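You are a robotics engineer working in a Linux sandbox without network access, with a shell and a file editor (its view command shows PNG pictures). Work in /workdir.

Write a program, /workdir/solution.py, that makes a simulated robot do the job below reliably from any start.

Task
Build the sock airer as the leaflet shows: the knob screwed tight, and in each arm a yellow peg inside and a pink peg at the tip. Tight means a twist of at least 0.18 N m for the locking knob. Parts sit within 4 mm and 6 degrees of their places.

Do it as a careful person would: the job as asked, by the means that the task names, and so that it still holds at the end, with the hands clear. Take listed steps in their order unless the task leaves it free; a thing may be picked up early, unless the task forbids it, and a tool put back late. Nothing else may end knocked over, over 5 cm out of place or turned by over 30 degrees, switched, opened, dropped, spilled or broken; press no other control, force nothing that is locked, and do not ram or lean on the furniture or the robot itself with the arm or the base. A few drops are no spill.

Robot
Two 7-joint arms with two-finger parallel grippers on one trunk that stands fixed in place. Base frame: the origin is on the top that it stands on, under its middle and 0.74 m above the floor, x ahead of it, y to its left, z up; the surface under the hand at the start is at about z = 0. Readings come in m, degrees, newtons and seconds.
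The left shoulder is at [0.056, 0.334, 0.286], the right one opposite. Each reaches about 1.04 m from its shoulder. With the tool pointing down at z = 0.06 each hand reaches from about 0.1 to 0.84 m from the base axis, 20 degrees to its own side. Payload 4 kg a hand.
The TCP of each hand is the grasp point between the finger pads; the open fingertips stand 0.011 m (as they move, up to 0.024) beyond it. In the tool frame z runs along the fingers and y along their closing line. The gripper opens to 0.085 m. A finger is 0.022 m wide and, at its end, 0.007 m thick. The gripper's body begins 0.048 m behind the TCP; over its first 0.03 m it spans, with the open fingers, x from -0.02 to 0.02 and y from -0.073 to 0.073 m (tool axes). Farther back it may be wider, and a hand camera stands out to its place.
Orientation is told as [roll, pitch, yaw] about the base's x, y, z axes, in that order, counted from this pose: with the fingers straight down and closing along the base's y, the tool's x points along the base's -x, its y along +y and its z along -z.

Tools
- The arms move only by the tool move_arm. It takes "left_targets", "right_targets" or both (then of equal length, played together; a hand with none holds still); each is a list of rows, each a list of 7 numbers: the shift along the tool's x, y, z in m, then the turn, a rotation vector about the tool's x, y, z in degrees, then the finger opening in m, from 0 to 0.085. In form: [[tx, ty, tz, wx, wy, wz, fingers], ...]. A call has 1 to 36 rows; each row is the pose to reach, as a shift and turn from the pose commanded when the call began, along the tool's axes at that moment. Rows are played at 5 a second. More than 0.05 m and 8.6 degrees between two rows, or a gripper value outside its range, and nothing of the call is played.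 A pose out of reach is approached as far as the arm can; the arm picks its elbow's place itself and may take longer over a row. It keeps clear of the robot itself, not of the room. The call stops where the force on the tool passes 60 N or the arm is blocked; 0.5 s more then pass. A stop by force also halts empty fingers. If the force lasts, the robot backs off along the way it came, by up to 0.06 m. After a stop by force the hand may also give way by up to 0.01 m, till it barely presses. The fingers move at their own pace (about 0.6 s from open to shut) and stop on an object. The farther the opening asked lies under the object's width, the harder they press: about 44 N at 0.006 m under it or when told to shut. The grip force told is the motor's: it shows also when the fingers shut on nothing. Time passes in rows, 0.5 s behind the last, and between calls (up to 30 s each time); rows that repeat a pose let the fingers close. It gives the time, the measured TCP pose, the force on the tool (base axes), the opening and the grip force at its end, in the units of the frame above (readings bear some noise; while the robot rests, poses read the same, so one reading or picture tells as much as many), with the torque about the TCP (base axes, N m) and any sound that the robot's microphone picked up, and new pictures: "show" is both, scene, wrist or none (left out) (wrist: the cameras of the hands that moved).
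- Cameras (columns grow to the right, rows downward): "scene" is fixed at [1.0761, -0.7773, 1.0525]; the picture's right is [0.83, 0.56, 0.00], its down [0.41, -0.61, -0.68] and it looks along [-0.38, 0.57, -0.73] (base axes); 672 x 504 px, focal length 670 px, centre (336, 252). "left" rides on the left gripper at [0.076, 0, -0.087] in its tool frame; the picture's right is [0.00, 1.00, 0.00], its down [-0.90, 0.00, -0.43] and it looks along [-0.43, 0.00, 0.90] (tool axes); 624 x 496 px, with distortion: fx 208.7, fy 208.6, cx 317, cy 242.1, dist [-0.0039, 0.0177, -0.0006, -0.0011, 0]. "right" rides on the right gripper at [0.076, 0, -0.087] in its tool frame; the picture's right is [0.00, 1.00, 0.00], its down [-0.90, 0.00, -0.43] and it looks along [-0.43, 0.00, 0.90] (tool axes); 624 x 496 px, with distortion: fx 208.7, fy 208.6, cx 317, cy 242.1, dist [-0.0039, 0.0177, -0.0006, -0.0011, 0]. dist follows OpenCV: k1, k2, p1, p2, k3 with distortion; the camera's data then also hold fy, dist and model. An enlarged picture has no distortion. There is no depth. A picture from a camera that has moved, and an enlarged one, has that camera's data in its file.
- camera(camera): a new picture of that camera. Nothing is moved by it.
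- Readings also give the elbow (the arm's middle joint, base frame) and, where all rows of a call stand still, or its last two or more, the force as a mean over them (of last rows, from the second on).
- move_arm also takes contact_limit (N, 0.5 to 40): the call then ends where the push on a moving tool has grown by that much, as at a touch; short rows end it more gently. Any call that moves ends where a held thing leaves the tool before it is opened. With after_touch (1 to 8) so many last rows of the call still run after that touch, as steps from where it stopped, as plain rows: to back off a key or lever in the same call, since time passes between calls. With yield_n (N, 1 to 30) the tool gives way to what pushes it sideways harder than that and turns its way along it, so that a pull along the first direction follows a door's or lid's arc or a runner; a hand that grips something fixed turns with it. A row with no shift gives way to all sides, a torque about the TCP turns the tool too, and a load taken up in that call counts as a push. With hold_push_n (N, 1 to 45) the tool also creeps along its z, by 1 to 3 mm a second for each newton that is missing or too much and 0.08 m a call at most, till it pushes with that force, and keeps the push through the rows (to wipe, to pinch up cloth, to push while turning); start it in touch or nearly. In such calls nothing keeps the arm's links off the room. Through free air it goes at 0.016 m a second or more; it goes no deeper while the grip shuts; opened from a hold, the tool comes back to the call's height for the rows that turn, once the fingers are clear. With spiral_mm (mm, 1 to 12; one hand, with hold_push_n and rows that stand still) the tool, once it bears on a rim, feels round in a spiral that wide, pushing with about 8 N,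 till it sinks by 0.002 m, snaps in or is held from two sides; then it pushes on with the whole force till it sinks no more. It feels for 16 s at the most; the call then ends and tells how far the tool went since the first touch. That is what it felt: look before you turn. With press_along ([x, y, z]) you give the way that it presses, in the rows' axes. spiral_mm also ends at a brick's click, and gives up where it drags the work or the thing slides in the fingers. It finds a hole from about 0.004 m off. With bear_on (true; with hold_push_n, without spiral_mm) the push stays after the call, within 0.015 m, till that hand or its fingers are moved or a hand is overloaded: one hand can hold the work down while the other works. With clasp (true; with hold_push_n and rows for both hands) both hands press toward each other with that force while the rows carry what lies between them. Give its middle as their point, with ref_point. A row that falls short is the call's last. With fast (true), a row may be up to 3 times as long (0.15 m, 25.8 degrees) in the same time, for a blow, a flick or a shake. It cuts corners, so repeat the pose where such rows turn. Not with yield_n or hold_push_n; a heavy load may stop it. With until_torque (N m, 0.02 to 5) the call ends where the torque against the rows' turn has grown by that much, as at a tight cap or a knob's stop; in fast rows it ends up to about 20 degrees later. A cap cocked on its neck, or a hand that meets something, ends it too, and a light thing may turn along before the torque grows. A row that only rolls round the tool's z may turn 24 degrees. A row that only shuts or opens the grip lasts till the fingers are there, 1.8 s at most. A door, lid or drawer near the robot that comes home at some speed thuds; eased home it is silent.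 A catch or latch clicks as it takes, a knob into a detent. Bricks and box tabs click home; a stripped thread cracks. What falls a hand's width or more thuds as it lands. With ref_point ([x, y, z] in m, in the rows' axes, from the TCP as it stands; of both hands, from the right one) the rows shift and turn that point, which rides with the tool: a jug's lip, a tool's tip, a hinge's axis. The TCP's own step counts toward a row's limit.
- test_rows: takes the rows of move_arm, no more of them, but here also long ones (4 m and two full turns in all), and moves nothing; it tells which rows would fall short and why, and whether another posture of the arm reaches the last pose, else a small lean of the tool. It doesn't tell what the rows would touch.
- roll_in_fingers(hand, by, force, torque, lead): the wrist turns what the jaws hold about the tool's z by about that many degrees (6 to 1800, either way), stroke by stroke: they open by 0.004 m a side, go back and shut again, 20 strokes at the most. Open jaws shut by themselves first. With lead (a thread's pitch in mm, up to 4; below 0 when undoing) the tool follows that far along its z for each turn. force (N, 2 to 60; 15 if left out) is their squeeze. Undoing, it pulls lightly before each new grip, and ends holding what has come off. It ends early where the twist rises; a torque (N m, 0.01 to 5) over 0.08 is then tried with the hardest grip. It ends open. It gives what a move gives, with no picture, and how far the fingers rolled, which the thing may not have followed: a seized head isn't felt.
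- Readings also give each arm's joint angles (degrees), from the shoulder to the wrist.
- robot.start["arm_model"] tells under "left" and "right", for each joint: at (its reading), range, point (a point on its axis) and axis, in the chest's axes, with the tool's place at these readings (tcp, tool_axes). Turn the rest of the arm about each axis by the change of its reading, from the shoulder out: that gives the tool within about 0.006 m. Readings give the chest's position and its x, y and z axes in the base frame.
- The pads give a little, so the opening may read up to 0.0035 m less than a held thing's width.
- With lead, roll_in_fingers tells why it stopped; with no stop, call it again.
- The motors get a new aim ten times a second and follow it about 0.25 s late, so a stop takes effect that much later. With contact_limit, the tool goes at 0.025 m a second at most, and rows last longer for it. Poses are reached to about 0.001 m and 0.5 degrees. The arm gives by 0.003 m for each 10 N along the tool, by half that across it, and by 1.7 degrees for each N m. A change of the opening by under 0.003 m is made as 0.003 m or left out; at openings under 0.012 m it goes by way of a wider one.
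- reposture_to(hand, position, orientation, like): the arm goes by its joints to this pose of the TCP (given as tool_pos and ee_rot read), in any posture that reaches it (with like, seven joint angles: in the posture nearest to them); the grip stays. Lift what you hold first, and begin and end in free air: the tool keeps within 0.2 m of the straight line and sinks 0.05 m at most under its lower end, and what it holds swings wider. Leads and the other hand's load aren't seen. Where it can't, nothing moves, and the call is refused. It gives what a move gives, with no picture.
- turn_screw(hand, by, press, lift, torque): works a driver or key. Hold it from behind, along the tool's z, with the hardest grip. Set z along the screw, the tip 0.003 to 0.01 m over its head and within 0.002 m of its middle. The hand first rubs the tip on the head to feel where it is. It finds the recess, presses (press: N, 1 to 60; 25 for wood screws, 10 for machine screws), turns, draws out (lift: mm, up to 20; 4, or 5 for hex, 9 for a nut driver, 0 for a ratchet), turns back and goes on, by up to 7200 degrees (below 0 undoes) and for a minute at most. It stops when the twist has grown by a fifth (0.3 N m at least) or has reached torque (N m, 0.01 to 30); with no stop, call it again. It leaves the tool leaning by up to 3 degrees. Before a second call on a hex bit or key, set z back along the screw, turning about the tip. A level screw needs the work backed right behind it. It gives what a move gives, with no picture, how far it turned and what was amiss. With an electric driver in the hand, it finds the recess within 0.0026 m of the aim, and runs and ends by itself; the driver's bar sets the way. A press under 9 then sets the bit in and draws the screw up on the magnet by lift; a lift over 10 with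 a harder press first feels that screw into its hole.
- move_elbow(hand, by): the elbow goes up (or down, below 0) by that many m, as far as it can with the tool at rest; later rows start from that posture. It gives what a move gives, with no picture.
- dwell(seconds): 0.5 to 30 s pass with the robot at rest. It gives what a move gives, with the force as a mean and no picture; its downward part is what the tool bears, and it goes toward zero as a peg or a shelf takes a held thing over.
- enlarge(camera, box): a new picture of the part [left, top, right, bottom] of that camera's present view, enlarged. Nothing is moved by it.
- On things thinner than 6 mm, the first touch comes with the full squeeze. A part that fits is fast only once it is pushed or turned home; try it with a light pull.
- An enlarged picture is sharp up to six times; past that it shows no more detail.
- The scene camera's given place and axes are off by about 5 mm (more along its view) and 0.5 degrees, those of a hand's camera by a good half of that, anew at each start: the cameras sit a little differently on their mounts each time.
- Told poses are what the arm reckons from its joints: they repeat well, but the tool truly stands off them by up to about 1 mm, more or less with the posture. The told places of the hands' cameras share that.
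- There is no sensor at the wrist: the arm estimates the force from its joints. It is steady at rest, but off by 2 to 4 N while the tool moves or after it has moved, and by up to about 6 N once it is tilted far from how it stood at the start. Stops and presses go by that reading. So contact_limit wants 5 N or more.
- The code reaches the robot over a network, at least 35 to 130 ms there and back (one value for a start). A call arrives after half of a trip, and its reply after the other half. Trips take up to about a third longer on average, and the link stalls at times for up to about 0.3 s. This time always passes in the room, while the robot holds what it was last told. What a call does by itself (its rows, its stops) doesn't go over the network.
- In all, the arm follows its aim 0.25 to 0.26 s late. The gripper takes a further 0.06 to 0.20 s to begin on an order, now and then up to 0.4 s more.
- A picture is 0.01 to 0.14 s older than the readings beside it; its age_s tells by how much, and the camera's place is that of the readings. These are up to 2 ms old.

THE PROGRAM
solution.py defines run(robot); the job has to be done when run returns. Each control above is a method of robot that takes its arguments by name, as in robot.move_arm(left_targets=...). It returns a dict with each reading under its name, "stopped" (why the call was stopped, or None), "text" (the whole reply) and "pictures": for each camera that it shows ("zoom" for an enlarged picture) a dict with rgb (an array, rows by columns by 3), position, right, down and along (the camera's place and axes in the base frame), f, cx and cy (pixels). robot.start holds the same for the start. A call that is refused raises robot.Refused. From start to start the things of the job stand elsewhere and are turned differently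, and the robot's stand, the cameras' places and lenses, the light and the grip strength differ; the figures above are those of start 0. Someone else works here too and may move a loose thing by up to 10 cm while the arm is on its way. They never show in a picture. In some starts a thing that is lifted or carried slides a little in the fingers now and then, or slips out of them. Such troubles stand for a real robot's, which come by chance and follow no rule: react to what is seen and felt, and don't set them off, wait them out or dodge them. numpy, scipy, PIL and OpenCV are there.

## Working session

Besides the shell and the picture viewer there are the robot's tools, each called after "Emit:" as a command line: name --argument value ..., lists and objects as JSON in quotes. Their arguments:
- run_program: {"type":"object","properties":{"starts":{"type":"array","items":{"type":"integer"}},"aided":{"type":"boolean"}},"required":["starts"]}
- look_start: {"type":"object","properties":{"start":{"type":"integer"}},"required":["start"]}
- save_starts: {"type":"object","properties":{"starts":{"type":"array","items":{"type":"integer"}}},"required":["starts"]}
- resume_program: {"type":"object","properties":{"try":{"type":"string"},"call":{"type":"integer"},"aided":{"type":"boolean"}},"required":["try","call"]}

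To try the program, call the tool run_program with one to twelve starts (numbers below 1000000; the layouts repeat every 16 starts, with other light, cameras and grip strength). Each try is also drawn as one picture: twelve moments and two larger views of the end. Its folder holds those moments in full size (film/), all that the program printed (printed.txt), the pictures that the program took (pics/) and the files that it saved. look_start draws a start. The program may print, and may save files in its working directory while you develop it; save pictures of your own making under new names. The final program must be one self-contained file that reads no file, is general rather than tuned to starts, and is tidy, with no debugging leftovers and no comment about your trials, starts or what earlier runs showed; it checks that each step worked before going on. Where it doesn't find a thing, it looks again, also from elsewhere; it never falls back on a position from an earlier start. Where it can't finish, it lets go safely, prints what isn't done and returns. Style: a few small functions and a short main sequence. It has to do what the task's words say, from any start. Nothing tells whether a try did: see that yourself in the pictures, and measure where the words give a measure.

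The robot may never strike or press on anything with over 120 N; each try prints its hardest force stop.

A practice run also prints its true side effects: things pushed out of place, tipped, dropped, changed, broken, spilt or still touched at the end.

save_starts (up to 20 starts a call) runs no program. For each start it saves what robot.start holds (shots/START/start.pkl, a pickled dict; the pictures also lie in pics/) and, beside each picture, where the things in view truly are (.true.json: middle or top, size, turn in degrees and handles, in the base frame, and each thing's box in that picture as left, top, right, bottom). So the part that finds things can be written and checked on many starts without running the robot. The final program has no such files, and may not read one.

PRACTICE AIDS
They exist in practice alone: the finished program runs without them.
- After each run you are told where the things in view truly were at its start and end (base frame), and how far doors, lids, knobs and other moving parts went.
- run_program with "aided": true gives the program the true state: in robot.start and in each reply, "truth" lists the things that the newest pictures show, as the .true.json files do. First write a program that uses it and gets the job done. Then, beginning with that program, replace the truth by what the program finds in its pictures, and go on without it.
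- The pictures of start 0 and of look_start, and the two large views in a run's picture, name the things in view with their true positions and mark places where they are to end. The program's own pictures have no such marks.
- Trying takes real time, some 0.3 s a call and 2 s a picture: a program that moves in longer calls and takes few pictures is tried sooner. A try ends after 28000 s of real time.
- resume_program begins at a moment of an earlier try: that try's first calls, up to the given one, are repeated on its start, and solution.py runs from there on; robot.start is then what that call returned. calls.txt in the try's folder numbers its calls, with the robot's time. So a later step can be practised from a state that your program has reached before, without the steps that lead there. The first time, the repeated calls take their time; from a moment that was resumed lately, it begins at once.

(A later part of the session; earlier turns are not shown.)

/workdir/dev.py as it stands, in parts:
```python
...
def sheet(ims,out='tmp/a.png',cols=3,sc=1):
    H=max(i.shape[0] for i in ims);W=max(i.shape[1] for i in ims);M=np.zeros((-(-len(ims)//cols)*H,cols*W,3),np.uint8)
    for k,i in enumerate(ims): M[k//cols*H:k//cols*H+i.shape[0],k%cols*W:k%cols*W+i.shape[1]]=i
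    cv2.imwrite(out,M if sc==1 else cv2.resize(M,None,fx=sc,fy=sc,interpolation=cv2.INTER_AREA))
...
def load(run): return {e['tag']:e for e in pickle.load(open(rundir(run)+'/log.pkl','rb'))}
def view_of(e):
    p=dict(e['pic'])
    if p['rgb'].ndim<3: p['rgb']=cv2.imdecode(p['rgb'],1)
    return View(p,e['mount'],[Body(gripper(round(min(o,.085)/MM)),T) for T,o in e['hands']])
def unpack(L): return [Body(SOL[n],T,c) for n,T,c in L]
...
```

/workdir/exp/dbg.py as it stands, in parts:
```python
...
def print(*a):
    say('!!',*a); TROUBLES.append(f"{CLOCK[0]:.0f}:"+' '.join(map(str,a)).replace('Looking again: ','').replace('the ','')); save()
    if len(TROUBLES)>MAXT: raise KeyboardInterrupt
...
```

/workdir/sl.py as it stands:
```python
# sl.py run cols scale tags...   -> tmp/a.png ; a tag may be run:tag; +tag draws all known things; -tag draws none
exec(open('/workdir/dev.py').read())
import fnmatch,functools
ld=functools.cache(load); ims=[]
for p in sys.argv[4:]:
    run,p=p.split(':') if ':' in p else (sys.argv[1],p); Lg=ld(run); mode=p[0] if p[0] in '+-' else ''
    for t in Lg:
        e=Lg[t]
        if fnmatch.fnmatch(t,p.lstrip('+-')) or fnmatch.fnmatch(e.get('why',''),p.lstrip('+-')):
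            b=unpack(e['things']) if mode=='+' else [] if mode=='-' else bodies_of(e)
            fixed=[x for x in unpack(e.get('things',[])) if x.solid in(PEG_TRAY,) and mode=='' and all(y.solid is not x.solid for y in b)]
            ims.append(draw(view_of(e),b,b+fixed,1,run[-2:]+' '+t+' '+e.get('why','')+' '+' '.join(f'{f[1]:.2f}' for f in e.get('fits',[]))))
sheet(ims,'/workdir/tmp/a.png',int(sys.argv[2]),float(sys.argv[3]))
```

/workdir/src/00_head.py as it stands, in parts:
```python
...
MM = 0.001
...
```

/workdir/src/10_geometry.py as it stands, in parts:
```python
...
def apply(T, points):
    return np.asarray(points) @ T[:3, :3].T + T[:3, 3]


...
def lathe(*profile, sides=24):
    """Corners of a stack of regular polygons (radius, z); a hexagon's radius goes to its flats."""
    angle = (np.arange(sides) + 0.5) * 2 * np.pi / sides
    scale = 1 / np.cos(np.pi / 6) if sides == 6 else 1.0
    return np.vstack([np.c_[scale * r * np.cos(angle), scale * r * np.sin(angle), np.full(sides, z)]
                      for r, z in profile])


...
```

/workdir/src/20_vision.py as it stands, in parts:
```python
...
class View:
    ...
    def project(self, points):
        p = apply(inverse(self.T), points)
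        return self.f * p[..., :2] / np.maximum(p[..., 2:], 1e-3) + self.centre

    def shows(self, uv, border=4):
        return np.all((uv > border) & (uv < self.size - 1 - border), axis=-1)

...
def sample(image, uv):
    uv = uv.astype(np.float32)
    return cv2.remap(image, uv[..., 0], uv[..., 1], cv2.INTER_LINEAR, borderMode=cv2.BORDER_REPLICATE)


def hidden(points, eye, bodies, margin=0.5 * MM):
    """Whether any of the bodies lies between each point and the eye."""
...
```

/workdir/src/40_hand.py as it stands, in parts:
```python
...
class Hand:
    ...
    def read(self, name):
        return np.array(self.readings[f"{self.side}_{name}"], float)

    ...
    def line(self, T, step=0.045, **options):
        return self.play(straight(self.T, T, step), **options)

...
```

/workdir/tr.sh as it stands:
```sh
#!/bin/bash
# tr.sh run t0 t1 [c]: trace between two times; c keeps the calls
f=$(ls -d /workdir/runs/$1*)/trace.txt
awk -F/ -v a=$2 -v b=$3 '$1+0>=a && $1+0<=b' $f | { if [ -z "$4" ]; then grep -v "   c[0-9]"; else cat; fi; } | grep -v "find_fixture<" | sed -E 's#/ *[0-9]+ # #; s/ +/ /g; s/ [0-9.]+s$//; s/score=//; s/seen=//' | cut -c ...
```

```bash
cd /workdir && W=200 ./tr.sh 017_start50 730 795 c
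```

```text
 731.8 c412 r 24 travel<go p=[525. 194.9 127.1] F=[-0.6 -0.1 -0.8] op=25.7 [ 34. 58. -27. 53. 15. 61. 37.] 
 731.8 idn v139 measure_loose<pick_up yellow peg p=[525.1 217. 37.9] yaw=90.3 tilt=0.3 0.84 71 d=[-0.4 -0.5 -0.1 -0.3 0.3 0.9]
 731.8 plan pickup {'cost': 2.414, 'part': array([525., 217., 38.]), 'hand': 'right', 'grasp': ((0, 15, 1), 12), 'opening': 26}
 733.2 c414 r 1 trim<grip p=[524.2 204.7 92.1] F=[-0.9 1. -2.6] op=25.7 
 734.1 c415 r 1 trim<grip p=[525.9 204.1 95.1] F=[-0.4 -0.7 -2.8] op=25.7 
 735.0 c416 r 1 trim<grip p=[524.8 203.8 93.4] F=[ 0. 0.2 -0.7] op=25.7 
 736.6 c417 r 1 grip<pick_up p=[525.2 210.7 68.9] F=[0.1 0.1 0.3] op=25.7 
 737.4 c418 r 1 trim<grip p=[525.2 210.5 70.3] F=[-0.7 0.2 -1.2] op=25.7 
 738.2 c419 r 1 trim<grip p=[525.3 210.6 69.3] F=[ 0.4 0.6 -0.8] op=25.7 
 739.3 c420 r 1 fingers<grip p=[525.2 210.6 69.4] F=[ 0.1 0.6 -0.7] op=12.1 
 741.8 c421 r 2 pick_up<next_step p=[525.2 211. 109.6] F=[ 0.6 0.2 -2.7] op=12.1 
 742.8 c422 r 2 pick_up<next_step p=[524.8 195.4 167. ] F=[ 1.1 0.7 -1.4] op=12.1 
 742.8 fit v140 measure_held<deliver yellowPEG p=[525. 201.7 135.5] yaw=91.0 tilt=0.6 0.77 44 d=[ 0.6 0.2 0.1 0.4 -0.1 0.1]
 742.8 >> insert right 
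 746.5 c424 r 14 travel<go p=[ 617.4 -100.8 242.7] F=[-0.1 2.4 1.1] op=12.1 [ 24. 33. -3. 75. 9. 59. -26.] 
 746.5 fit v141 measure_held<insert yellowPEG p=[623.4 -99.9 210.9] yaw=3.7 tilt=1.0 0.48 64 d=[-0.6 1.2 -0.3 -0.8 -0.1 0.1]
 746.5 fit v141 measure_held<insert yellowPEG p=[ 619.8 -100.3 215.1] yaw=1.7 tilt=33.5 0.62 58 d=[-4.2 0.7 3.8 -4.6 33.3 -0.9]
 746.5 fit v142 measure_seat<insert ARM p=[ 605. -102.1 130.9] yaw=3.7 tilt=0.2 0.96 258 d=[-1.2 -0.6 0.3 0. -0.2 0. ]
 748.9 c427 r 5 insert<deliver p=[ 638.2 -101.1 233. ] F=[ 0.1 1.1 -0.4] op=12.1 
 748.9 >> enter right 
 750.9 c428 r 1 enter<insert p=[ 637.5 -101.1 199.4] F=[0.3 0.5 1.7] op=12.1 
 751.7 c429 r 1 trim<enter p=[ 638.1 -102.2 198.3] F=[-0.4 1.5 1.4] op=12.1 
 752.5 c430 r 1 trim<enter p=[ 637.5 -101.3 198. ] F=[0.5 1.8 0.3] op=12.1 
 753.4 c431 r 1 trim<enter p=[ 638. -102.1 197.7] F=[-0.1 1.9 0.8] op=12.1 
 754.8 c432 r 4 enter<insert p=[ 637.9 -100.8 191.9] F=[-1.5 -0.7 4.8] op=12.1 
 754.8 << enter False
 755.7 c433 r 1 insert<deliver p=[ 637.2 -102.4 230.6] F=[ 0.4 0.1 -0.7] op=12.1 
 756.7 c434 r 1 travel<go p=[614. -79.7 232.4] F=[0.5 1.5 0.4] op=12.1 
 756.7 fit v143 measure_held<insert yellowPEG p=[631. -77.6 210.8] yaw=4.0 tilt=0.3 0.68 35 d=[-0. -0.8 0.1 0.1 -0. 0.3]
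 756.7 fit v143 measure_held<insert yellowPEG p=[631. -77.6 210.8] yaw=4.2 tilt=0.6 0.68 35 d=[-0. -0.7 0.1 0.4 -0. 0.5]
 756.7 fit v144 measure_seat<insert ARM p=[ 604.9 -102.6 130.8] yaw=3.5 tilt=0.2 0.99 144 d=[-0.1 -0.5 0.2 0.1 -0.2 -0.1]
 758.1 c437 r 1 insert<deliver p=[ 637.5 -101.3 233.3] F=[-1.5 3. 1.7] op=12.1 
 758.1 >> enter right 
 760.2 c438 r 1 enter<insert p=[ 638.1 -101.5 199.5] F=[0.4 1.2 1.4] op=12.1 
 761.1 c439 r 1 trim<enter p=[ 638. -101.3 197.4] F=[0.6 1.2 0.6] op=12.1 
 762.0 c440 r 1 trim<enter p=[ 637.7 -101.5 197.9] F=[0. 0.7 1.7] op=12.1 
 762.9 c441 r 1 trim<enter p=[ 638. -101.4 198.4] F=[-0.5 0.9 -1.3] op=12.1 
 764.5 c442 r 5 enter<insert p=[ 637.5 -101.7 191.6] F=[ 0.9 -0.3 5.5] op=12.1 
 764.5 << enter True
 764.5 >> push right 
 766.0 c443 r 1 push<insert p=[640.3 -99.6 185.4] F=[-2.8 -1. 25.8] op=12.1 
 767.3 c444 r 1 push<insert p=[ 638. -100.8 167.8] F=[-4.2 -0.1 26.3] op=12.1 
 767.3 << push 0.00624
 767.3 fit v145 measure_held<insert yellowPEG p=[656.9 -98.3 147.3] yaw=2.3 tilt=3.0 0.56 45 d=[ 1. 0.5 0.3 0.7 -0.3 -1.1]
 767.3 fit v145 measure_held<insert yellowPEG p=[656.2 -98.3 143.4] yaw=4.7 tilt=15.8 0.48 48 d=[ 0.3 0.5 -3.5 -1.1 18.3 1.3]
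 767.3 >> leave_in_seat right 
 768.5 c446 r 1 leave_in_seat<insert p=[ 637.1 -100.6 168. ] F=[-3.7 0.5 17.8] op=12.1 
 770.6 c447 r 1 fingers<let_go p=[637.4 -99.9 169.7] F=[0.3 0.4 0.3] op=25.7 
 771.7 c448 r 2 let_go<leave_in_seat p=[ 591.4 -106.9 197. ] F=[ 2. 1.8 -0.4] op=25.7 
 771.7 >> inspect right yellow peg
 771.7 fit v146 measure_seat<inspect ARM p=[ 604.1 -102.6 130.6] yaw=5.0 tilt=0.6 0.91 245 d=[-0.8 0.1 0. 0. -0.6 1.5]
 771.7 fit v147 inspect<leave_in_seat yellowPEG p=[654. -98.2 146.8] yaw=4.5 tilt=0.0 0.62 75 d=[ 0.2 0.1 -0.4 0. 0. -0.4]
 771.7 fit v147 inspect<leave_in_seat yellowPEG p=[654.2 -98.2 146.2] yaw=4.5 tilt=0.3 0.62 75 d=[ 0.5 0.1 5.6 -0.2 0.1 -0.5]
 771.7 fit v147 inspect<leave_in_seat yellowPEG p=[653.8 -98.2 147.2] yaw=4.6 tilt=0.3 0.61 75 d=[ 0. 0.1 -4.4 0.2 0.3 -0.4]
 771.7 fit v147 inspect<leave_in_seat yellowPEG p=[653.7 -97.9 164.2] yaw=6.1 tilt=0.7 0.30 89 d=[-0.1 0.3 1.6 0.7 0.1 1.1]
 771.7 fit v147 inspect<leave_in_seat yellowPEG p=[653.2 -98. 164.8] yaw=5.8 tilt=0.7 0.30 90 d=[-0.5 0.2 -8.8 0.6 0.3 0.8]
 771.7 << inspect home False
 771.7 >> drive_home yellow peg
 774.7 c451 r 6 travel<go p=[633. -99.1 241.8] F=[-0.2 0.4 1. ] op=0.0 [ 24. 35. -2. 72. 7. 59. -23.] 
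 774.7 >> inspect right yellow peg
 774.7 fit v148 measure_seat<inspect ARM p=[ 605. -102.5 130.8] yaw=5.1 tilt=0.2 0.91 186 d=[ 1. 0.1 0.2 0. -0.2 0.1]
 774.7 fit v149 inspect<drive_home yellowPEG p=[657.1 -97.9 143.9] yaw=5.4 tilt=3.1 0.55 70 d=[ 2.4 0.1 -2.4 -0.5 3.1 0.3]
 774.7 fit v149 inspect<drive_home yellowPEG p=[656. -98.3 135.2] yaw=5.6 tilt=0.5 0.55 57 d=[ 1.3 -0.3 -5.4 0.1 0.5 0.5]
 774.7 fit v149 inspect<drive_home yellowPEG p=[657.5 -97.9 144.9] yaw=5.3 tilt=2.4 0.58 70 d=[ 2.8 0.1 -6.7 -0.6 2.3 0.2]
 774.7 fit v149 inspect<drive_home yellowPEG p=[657.9 -98.2 145.9] yaw=5.3 tilt=2.2 0.59 71 d=[ 3.2 -0.2 -16.7 -2. 1.1 0.2]
 774.7 fit v149 inspect<drive_home yellowPEG p=[658. -98.2 146.6] yaw=5.3 tilt=2.7 0.59 70 d=[ 3.3 -0.2 -27. -2.1 1.7 0.2]
 774.7 << inspect home False
 776.4 c454 r 2 trim<drive_home p=[651. -98.7 186.2] F=[-1.1 -0.2 0.6] op=0.0 
 777.2 c455 r 1 trim<drive_home p=[651.6 -98. 187.6] F=[-0.2 -0.1 -0.5] op=0.0 
 778.0 c456 r 1 trim<drive_home p=[651.5 -98.2 186.5] F=[-0.5 1.8 0.8] op=0.0 
 778.0 >> push right 
 779.1 c457 r 1 push<drive_home p=[652.6 -97.9 184.5] F=[-3.5 -1.3 10.6] op=0.0 
 780.0 c458 r 1 push<drive_home p=[653. -97.7 184.1] F=[-5.6 -1.5 20.6] op=0.0 
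 780.0 << push 0.00594
 781.0 c459 r 2 drive_home<next_step p=[635.6 -99.2 226.2] F=[ 0.2 -0.9 -0.6] op=0.0 
 781.0 >> inspect right yellow peg
 781.0 fit v150 measure_seat<inspect ARM p=[ 604.7 -102.3 130.7] yaw=5.1 tilt=0.1 0.91 175 d=[-0.4 0.1 0.1 0. -0.1 0. ]
 781.0 fit v151 inspect<drive_home yellowPEG p=[656.7 -98. 124.7] yaw=5.1 tilt=0.0 0.00 0 d=[ 2.4 -0.2 -21.1 0. 0. 0. ]
 781.0 fit v151 inspect<drive_home yellowPEG p=[656.8 -98. 119.4] yaw=5.1 tilt=0.0 0.00 0 d=[ 2.4 -0.2 -21.2 0. 0. 0. ]
 781.0 fit v151 inspect<drive_home yellowPEG p=[ 656.8 -100.5 130.8] yaw=5.1 tilt=0.0 0.00 0 d=[ 2.5 -2.7 -20.8 0. 0. 0. ]
 781.0 fit v151 inspect<drive_home yellowPEG p=[656.8 -98.5 146.5] yaw=5.8 tilt=2.2 0.30 72 d=[ 2.4 -0.6 -16.1 -2.2 0. 0.7]
 781.0 fit v151 inspect<drive_home yellowPEG p=[656.5 -98.5 148. ] yaw=5.7 tilt=2.1 0.27 72 d=[ 2.2 -0.6 -25.6 -2.1 0.4 0.6]
 785.3 c462 r 15 travel<go p=[ 654.6 -111.5 255.5] F=[-1. 1.4 -3.1] op=85.3 [ 11. 44. 5. 57. -29. 78. -92.] 
 785.3 fit v152 measure_seat<inspect ARM p=[ 604.8 -102.4 130.8] yaw=5.1 tilt=0.2 0.77 328 d=[ 0.2 -0.1 0.2 0.1 -0.1 -0. ]
 785.3 fit v153 inspect<drive_home yellowPEG p=[657.9 -98.2 136. ] yaw=5.0 tilt=0.0 0.08 71 d=[ 3.4 -0.3 -9.8 -0. -0. -0.1]
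 785.3 fit v153 inspect<drive_home yellowPEG p=[657.9 -98.1 135. ] yaw=5.3 tilt=0.2 0.08 71 d=[ 3.5 -0.2 -5.6 0. -0.2 0.2]
 785.3 fit v153 inspect<drive_home yellowPEG p=[657.8 -98.2 142.9] yaw=2.4 tilt=2.2 0.13 100 d=[ 3.4 -0.2 -8.7 -0. 2.2 -2.7]
 785.3 fit v153 inspect<drive_home yellowPEG p=[660.4 -98. 162.9] yaw=5.1 tilt=1.7 0.11 100 d=[ 6. -0. 0.3 -0. 1.7 -0. ]
 785.3 fit v153 inspect<drive_home yellowPEG p=[650.5 -97.8 182.4] yaw=5.1 tilt=0.5 0.06 87 d=[-4. 0.2 8.8 0.4 0.3 -0. ]
 793.1 c465 r 32 travel<go p=[642.6 -90.7 254.3] F=[-0.2 1.5 0.5] op=85.3 [ 21. 40. -25. 67. 42. 71. 99.] 
 793.1 fit v154 measure_seat<inspect ARM p=[ 604.7 -101.9 131. ] yaw=5.2 tilt=0.1 0.80 278 d=[-0.1 0.5 0.4 0.1 -0. 0.1]
 793.1 fit v155 inspect<drive_home yellowPEG p=[655.1 -96.2 145.7] yaw=5.4 tilt=1.0 0.19 79 d=[ 0.7 1.2 -0.2 -0.6 0.8 0.2]
 793.1 fit v155 inspect<drive_home yellowPEG p=[655.2 -96.2 145.5] yaw=5.4 tilt=1.0 0.19 79 d=[ 0.9 1.2 4.9 -0.7 0.7 0.2]
 793.1 fit v155 inspect<drive_home yellowPEG p=[655. -96.1 145.9] yaw=5.4 tilt=1.0 0.19 79 d=[ 0.6 1.3 -5.7 -0.6 0.8 0.2]
 793.1 fit v155 inspect<drive_home yellowPEG p=[656.8 -92.7 153.8] yaw=5.6 tilt=0.7 0.22 99 d=[ 2.4 4.7 -8.8 0.5 -0.5 0.4]
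 793.1 fit v155 inspect<drive_home yellowPEG p=[656.4 -94. 178.4] yaw=5.6 tilt=0.9 0.15 115 d=[2. 3.4 4.8 0. 0.9 0.4]
 793.1 !! Looking again: the yellow peg is not in its seat.
 793.1 >> take_stock 
```

```bash
cd /workdir && python3 sl.py 017_start50 3 0.8 v139 v140 v141 v142 v143 v144 v145 v146 v147
```

```text
(no output)
```

View /workdir/tmp/a.png

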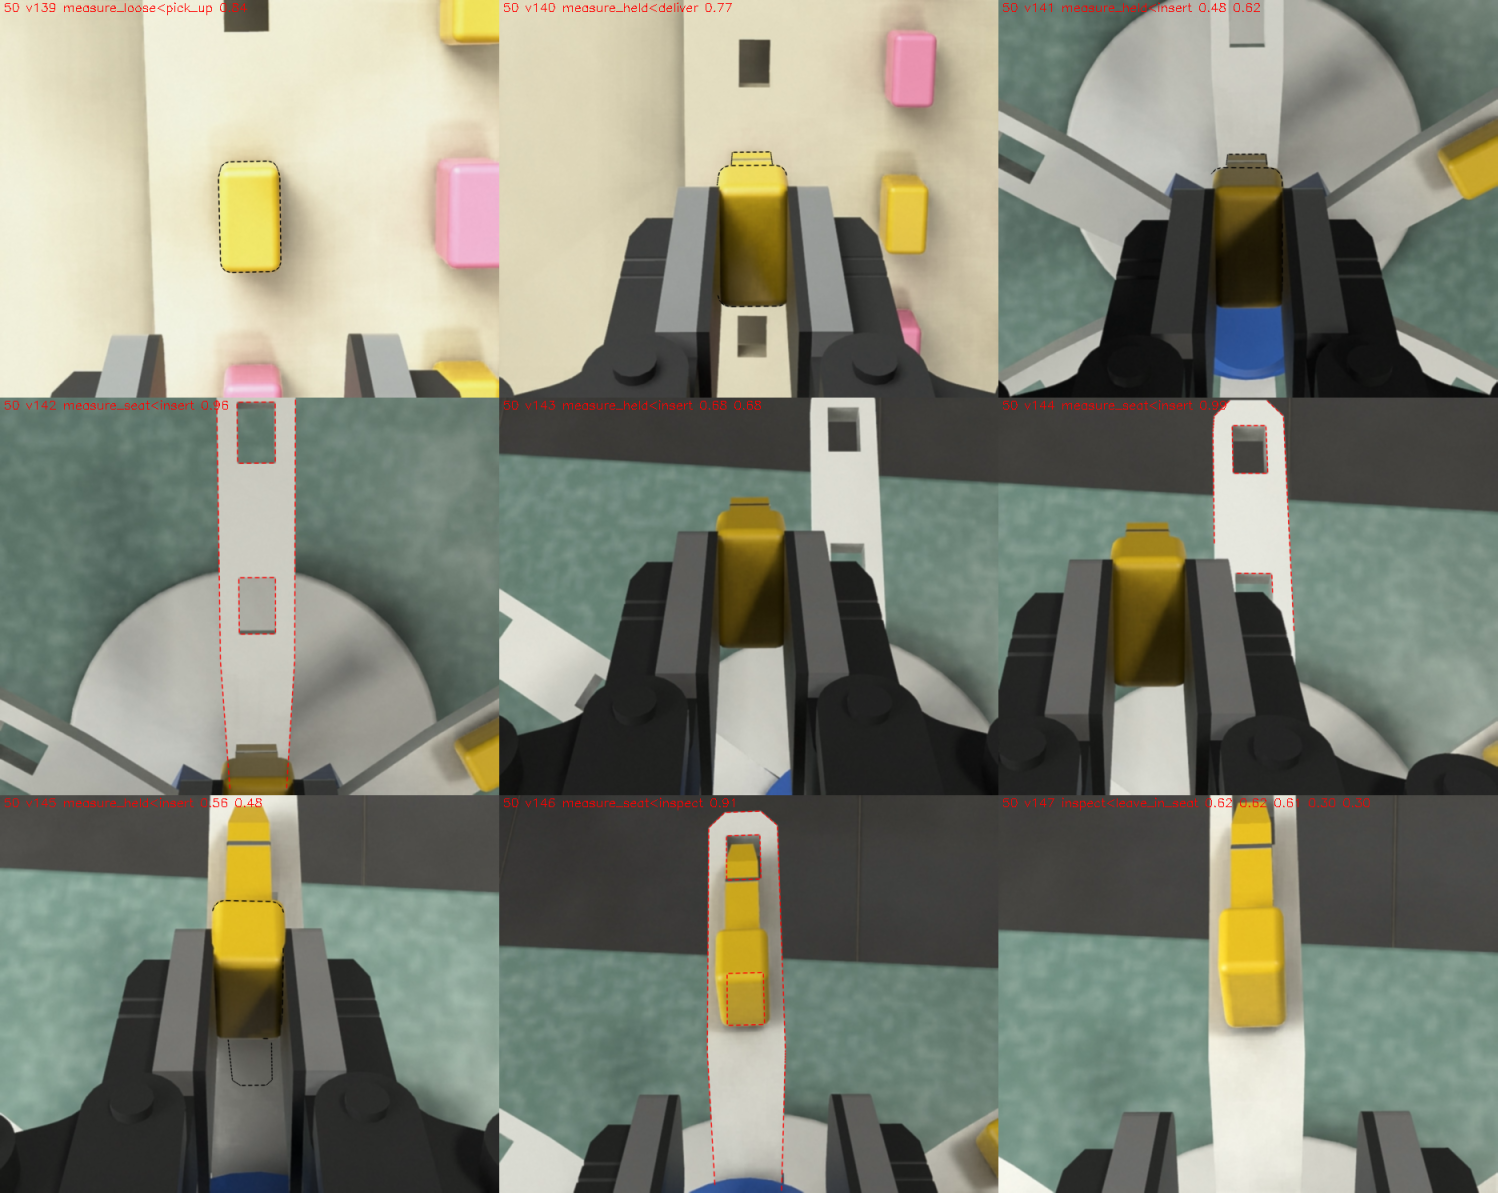

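```bash
cd /workdir && cat tmp/t17.py; cat > tmp/t19.py <<'E'
exec(open('/workdir/dev.py').read())
for d in sorted(glob.glob('runs/01[2-7]*')):
    try: L=load(d[5:])
    except Exception as e: continue
    out={}
    for e in L.values():
        if 'calibrate' in e.get('why',''):
            v=view_of(e); st=[b for b in unpack(e['things']) if b.solid is STAND][0]
            P=apply(st.T,np.vstack([lathe((r,14),sides=36) for r in (35,50,65)])*MM); uv=v.project(P); ok=v.shows(uv)&~hidden(P,v.eye,v.hands,0.005)
            c=sample(v.image,uv[None,ok])[0]; m=np.median(c/c.mean(axis=1,keepdims=True),axis=0)
            out.setdefault(e['side'],[]).append(f"{m[0]:.2f},{m[1]:.2f},{m[2]:.2f}({np.median(c):.0f})")
    print(d[5:],*[k[0]+' '+' '.join(v) for k,v in out.items()])
E
python3 tmp/t19.py
```

```text
exec(open('/workdir/dev.py').read())
import os
data=[]
for run in sorted(os.listdir('runs')):
    if run[:3] not in('012','016','017'): continue
    for t,e in load(run).items():
        if not e.get('fits'): continue
        k=int(np.argmax([f[1] for f in e['fits']])); b=bodies_of(e)[k]
        if b.solid is not PEG or e['fits'][k][1]<0.2 or 'review' in e['why']: continue
        if e['fits'][k][1]<0.6 and not(run=='017_start48' and t in('v155',)): continue
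        v=view_of(e); uv=np.stack(np.meshgrid(np.arange(2,v.size[0],5),np.arange(2,v.size[1],5)),2).reshape(-1,2)
        far=v.eye+v.rays(uv)*(np.linalg.norm(b.middle-v.eye)+0.04)
        oth=[o for o in unpack(e.get('things',[])) if o.solid is PEG and gap(o.T,b.T)[0]>.01]
        ins=hidden(far,v.eye,[b],-0.8*MM); hand=hidden(v.eye+v.rays(uv)*(np.linalg.norm(b.middle-v.eye)+0.01),v.eye,v.hands[:1],1*MM)
        out=hidden(far,v.eye,[b],8*MM)&~hidden(far,v.eye,[b]+oth,1.2*MM)
        px=v.image[uv[:,1],uv[:,0]]
        if (ins&~hand).sum()>20 and e['why'][:7] not in('inspect',): data.append(dict(run=run,tag=t,side=e['side'],colour=b.colour,why=e['why'],ins=px[ins&~hand],out=px[out],all=px[::3]))
pickle.dump(data,open('tmp/col.pkl','wb')); print(len(data))
012_start32 r 1.02,0.99,0.99(196) 1.02,0.99,0.99(198) 1.02,0.99,0.99(187) l 1.04,0.99,0.97(199) 1.04,0.99,0.97(214) 1.04,0.99,0.97(178)
012_start33 r 1.01,1.01,0.99(254) 1.02,1.01,0.97(241) 1.02,1.01,0.97(245) l 1.02,1.00,0.97(211) 1.02,1.00,0.97(220) 1.02,1.00,0.98(215)
012_start34 r 1.03,1.00,0.97(207) 1.03,1.00,0.97(210) 1.03,1.00,0.97(222) l 1.01,1.01,0.98(215) 1.01,1.01,0.98(225) 1.01,1.01,0.98(228)
012_start36 r 1.02,0.99,0.99(227) 1.02,1.00,0.99(219) 1.02,0.99,0.99(223) l 0.98,1.00,1.02(229) 0.98,1.00,1.02(223) 0.98,1.00,1.02(214)
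012_start39 r 1.03,1.00,0.97(233) 1.04,0.99,0.97(210) 1.04,0.99,0.97(221) l 1.04,1.00,0.96(193) 1.04,1.00,0.96(199) 1.04,1.00,0.96(186)
012_start40 r 1.03,1.02,0.95(218) 1.03,1.02,0.95(182) 1.03,1.02,0.95(208) l 0.99,1.02,0.99(203) 0.99,1.02,0.99(224) 0.99,1.02,0.99(219)
012_start41 r 1.09,0.99,0.91(209) 1.09,0.99,0.91(191) 1.10,0.99,0.91(179) l 1.06,1.01,0.93(208) 1.06,1.01,0.92(219) 1.06,1.01,0.93(218)
012_start42 r 1.03,1.00,0.96(174) 1.03,1.00,0.97(191) 1.03,1.00,0.97(181) l 1.05,1.01,0.94(205) 1.05,1.01,0.94(209) 1.05,1.01,0.95(201)
012_start43 r 0.98,1.01,1.00(214) 0.98,1.01,1.00(194) 0.99,1.01,1.00(209) l 1.02,1.01,0.98(209) 1.01,1.01,0.98(229) 1.02,1.01,0.98(203)
012_start44 r 1.02,1.02,0.96(179) 1.02,1.02,0.96(181) 1.02,1.02,0.96(205) l 1.04,1.02,0.94(206) 1.04,1.02,0.94(213) 1.04,1.02,0.94(226)
012_start45 r 1.01,1.00,0.99(204) 1.01,1.00,0.99(206) 1.01,1.00,0.99(202) l 0.98,1.01,1.01(211) 0.98,1.00,1.01(209) 0.99,1.01,1.01(217)
012_start46 r 1.00,1.02,0.98(205) 1.00,1.02,0.98(184) 1.00,1.02,0.98(195) l 1.02,1.01,0.97(202) 1.02,1.01,0.97(221) 1.02,1.01,0.97(216)
013_start12
014_start51
015_start51 r 0.98,1.01,1.01(186) 0.98,1.01,1.01(206) 0.98,1.01,1.01(187)
016_start51 r 0.98,1.01,1.01(187) 0.98,1.01,1.01(210) 0.98,1.01,1.01(182) l 0.98,1.01,1.01(187) 0.98,1.01,1.01(200) 0.98,1.01,1.01(182)
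017_start48 r 1.00,0.97,1.03(234) 1.00,0.97,1.03(223) 1.00,0.97,1.03(216) l 0.98,1.01,1.00(217) 0.99,1.01,1.00(210) 0.99,1.01,1.00(232)
017_start49 r 1.07,1.00,0.93(218) 1.07,1.00,0.93(216) 1.07,1.00,0.93(216) l 1.06,1.01,0.93(241) 1.09,1.00,0.92(229) 1.10,1.00,0.91(219)
017_start50 r 1.01,1.02,0.97(169) 1.01,1.02,0.97(174) 1.02,1.02,0.97(185) l 1.01,1.02,0.97(185) 1.00,1.02,0.97(195) 1.01,1.02,0.97(180)
017_start53 r 1.02,1.00,0.97(185) 1.03,1.00,0.97(187) 1.03,1.00,0.97(171) l 0.99,1.01,1.00(204) 0.99,1.01,1.00(195) 0.99,1.01,1.00(210)
```

```bash
cd /workdir && cat > tmp/t20.py <<'E'
exec(open('/workdir/dev.py').read())
W={}
for d in sorted(glob.glob('runs/01[267]*')):
    L=load(d[5:]); out={}
    for e in L.values():
        if 'calibrate' in e.get('why',''):
            v=view_of(e); st=[b for b in unpack(e['things']) if b.solid is STAND][0]
            P=apply(st.T,np.vstack([lathe((r,14),sides=36) for r in (35,50,65)])*MM); uv=v.project(P); ok=v.shows(uv)&~hidden(P,v.eye,v.hands,0.005)
            c=sample(v.image,uv[None,ok])[0]; out.setdefault(e['side'],[]).append(c)
    for k,c in out.items():
        c=np.vstack(c); c=c[c.max(axis=1)<245]; W[d[5:],k]=np.median(c/c.mean(axis=1,keepdims=True),axis=0)
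pickle.dump(W,open('tmp/white.pkl','wb'))
data=pickle.load(open('tmp/col.pkl','rb'))
ims=[]
for norm in (0,1):
    H=np.zeros((600,600,3),np.float32)
    for d in data:
        for key,ch in (('out',1),('ins',2 if d['colour']=='pink' else 0)):
            p=d[key].astype(np.float32)
            if not len(p): continue
            if norm: p=p/W[d['run'],d['side']]
            p=p/(p.max(axis=1,keepdims=True)+12); x=p[:,0]-p[:,1]; y=p[:,1]-p[:,2]
            i=np.clip(((0.75-y)*600).astype(int),0,599); j=np.clip(((x+0.3)*600).astype(int),0,599)
            np.add.at(H[...,ch],(i,j),1)
    im=(np.clip(np.log1p(cv2.GaussianBlur(H,(0,0),1.2))*90,0,255)).astype(np.uint8)
    for v in np.arange(-0.2,0.7,0.1):
        cv2.line(im,(0,int((0.75-v)*600)),(599,int((0.75-v)*600)),(70,70,70) if abs(v)>.01 else (200,200,200)); cv2.line(im,(int((v+.3)*600),0),(int((v+.3)*600),599),(70,70,70) if abs(v)>.01 else (200,200,200))
    ims.append(im)
sheet(ims,'tmp/a.png',2)
E
python3 tmp/t20.py
```

```text
(no output)
```

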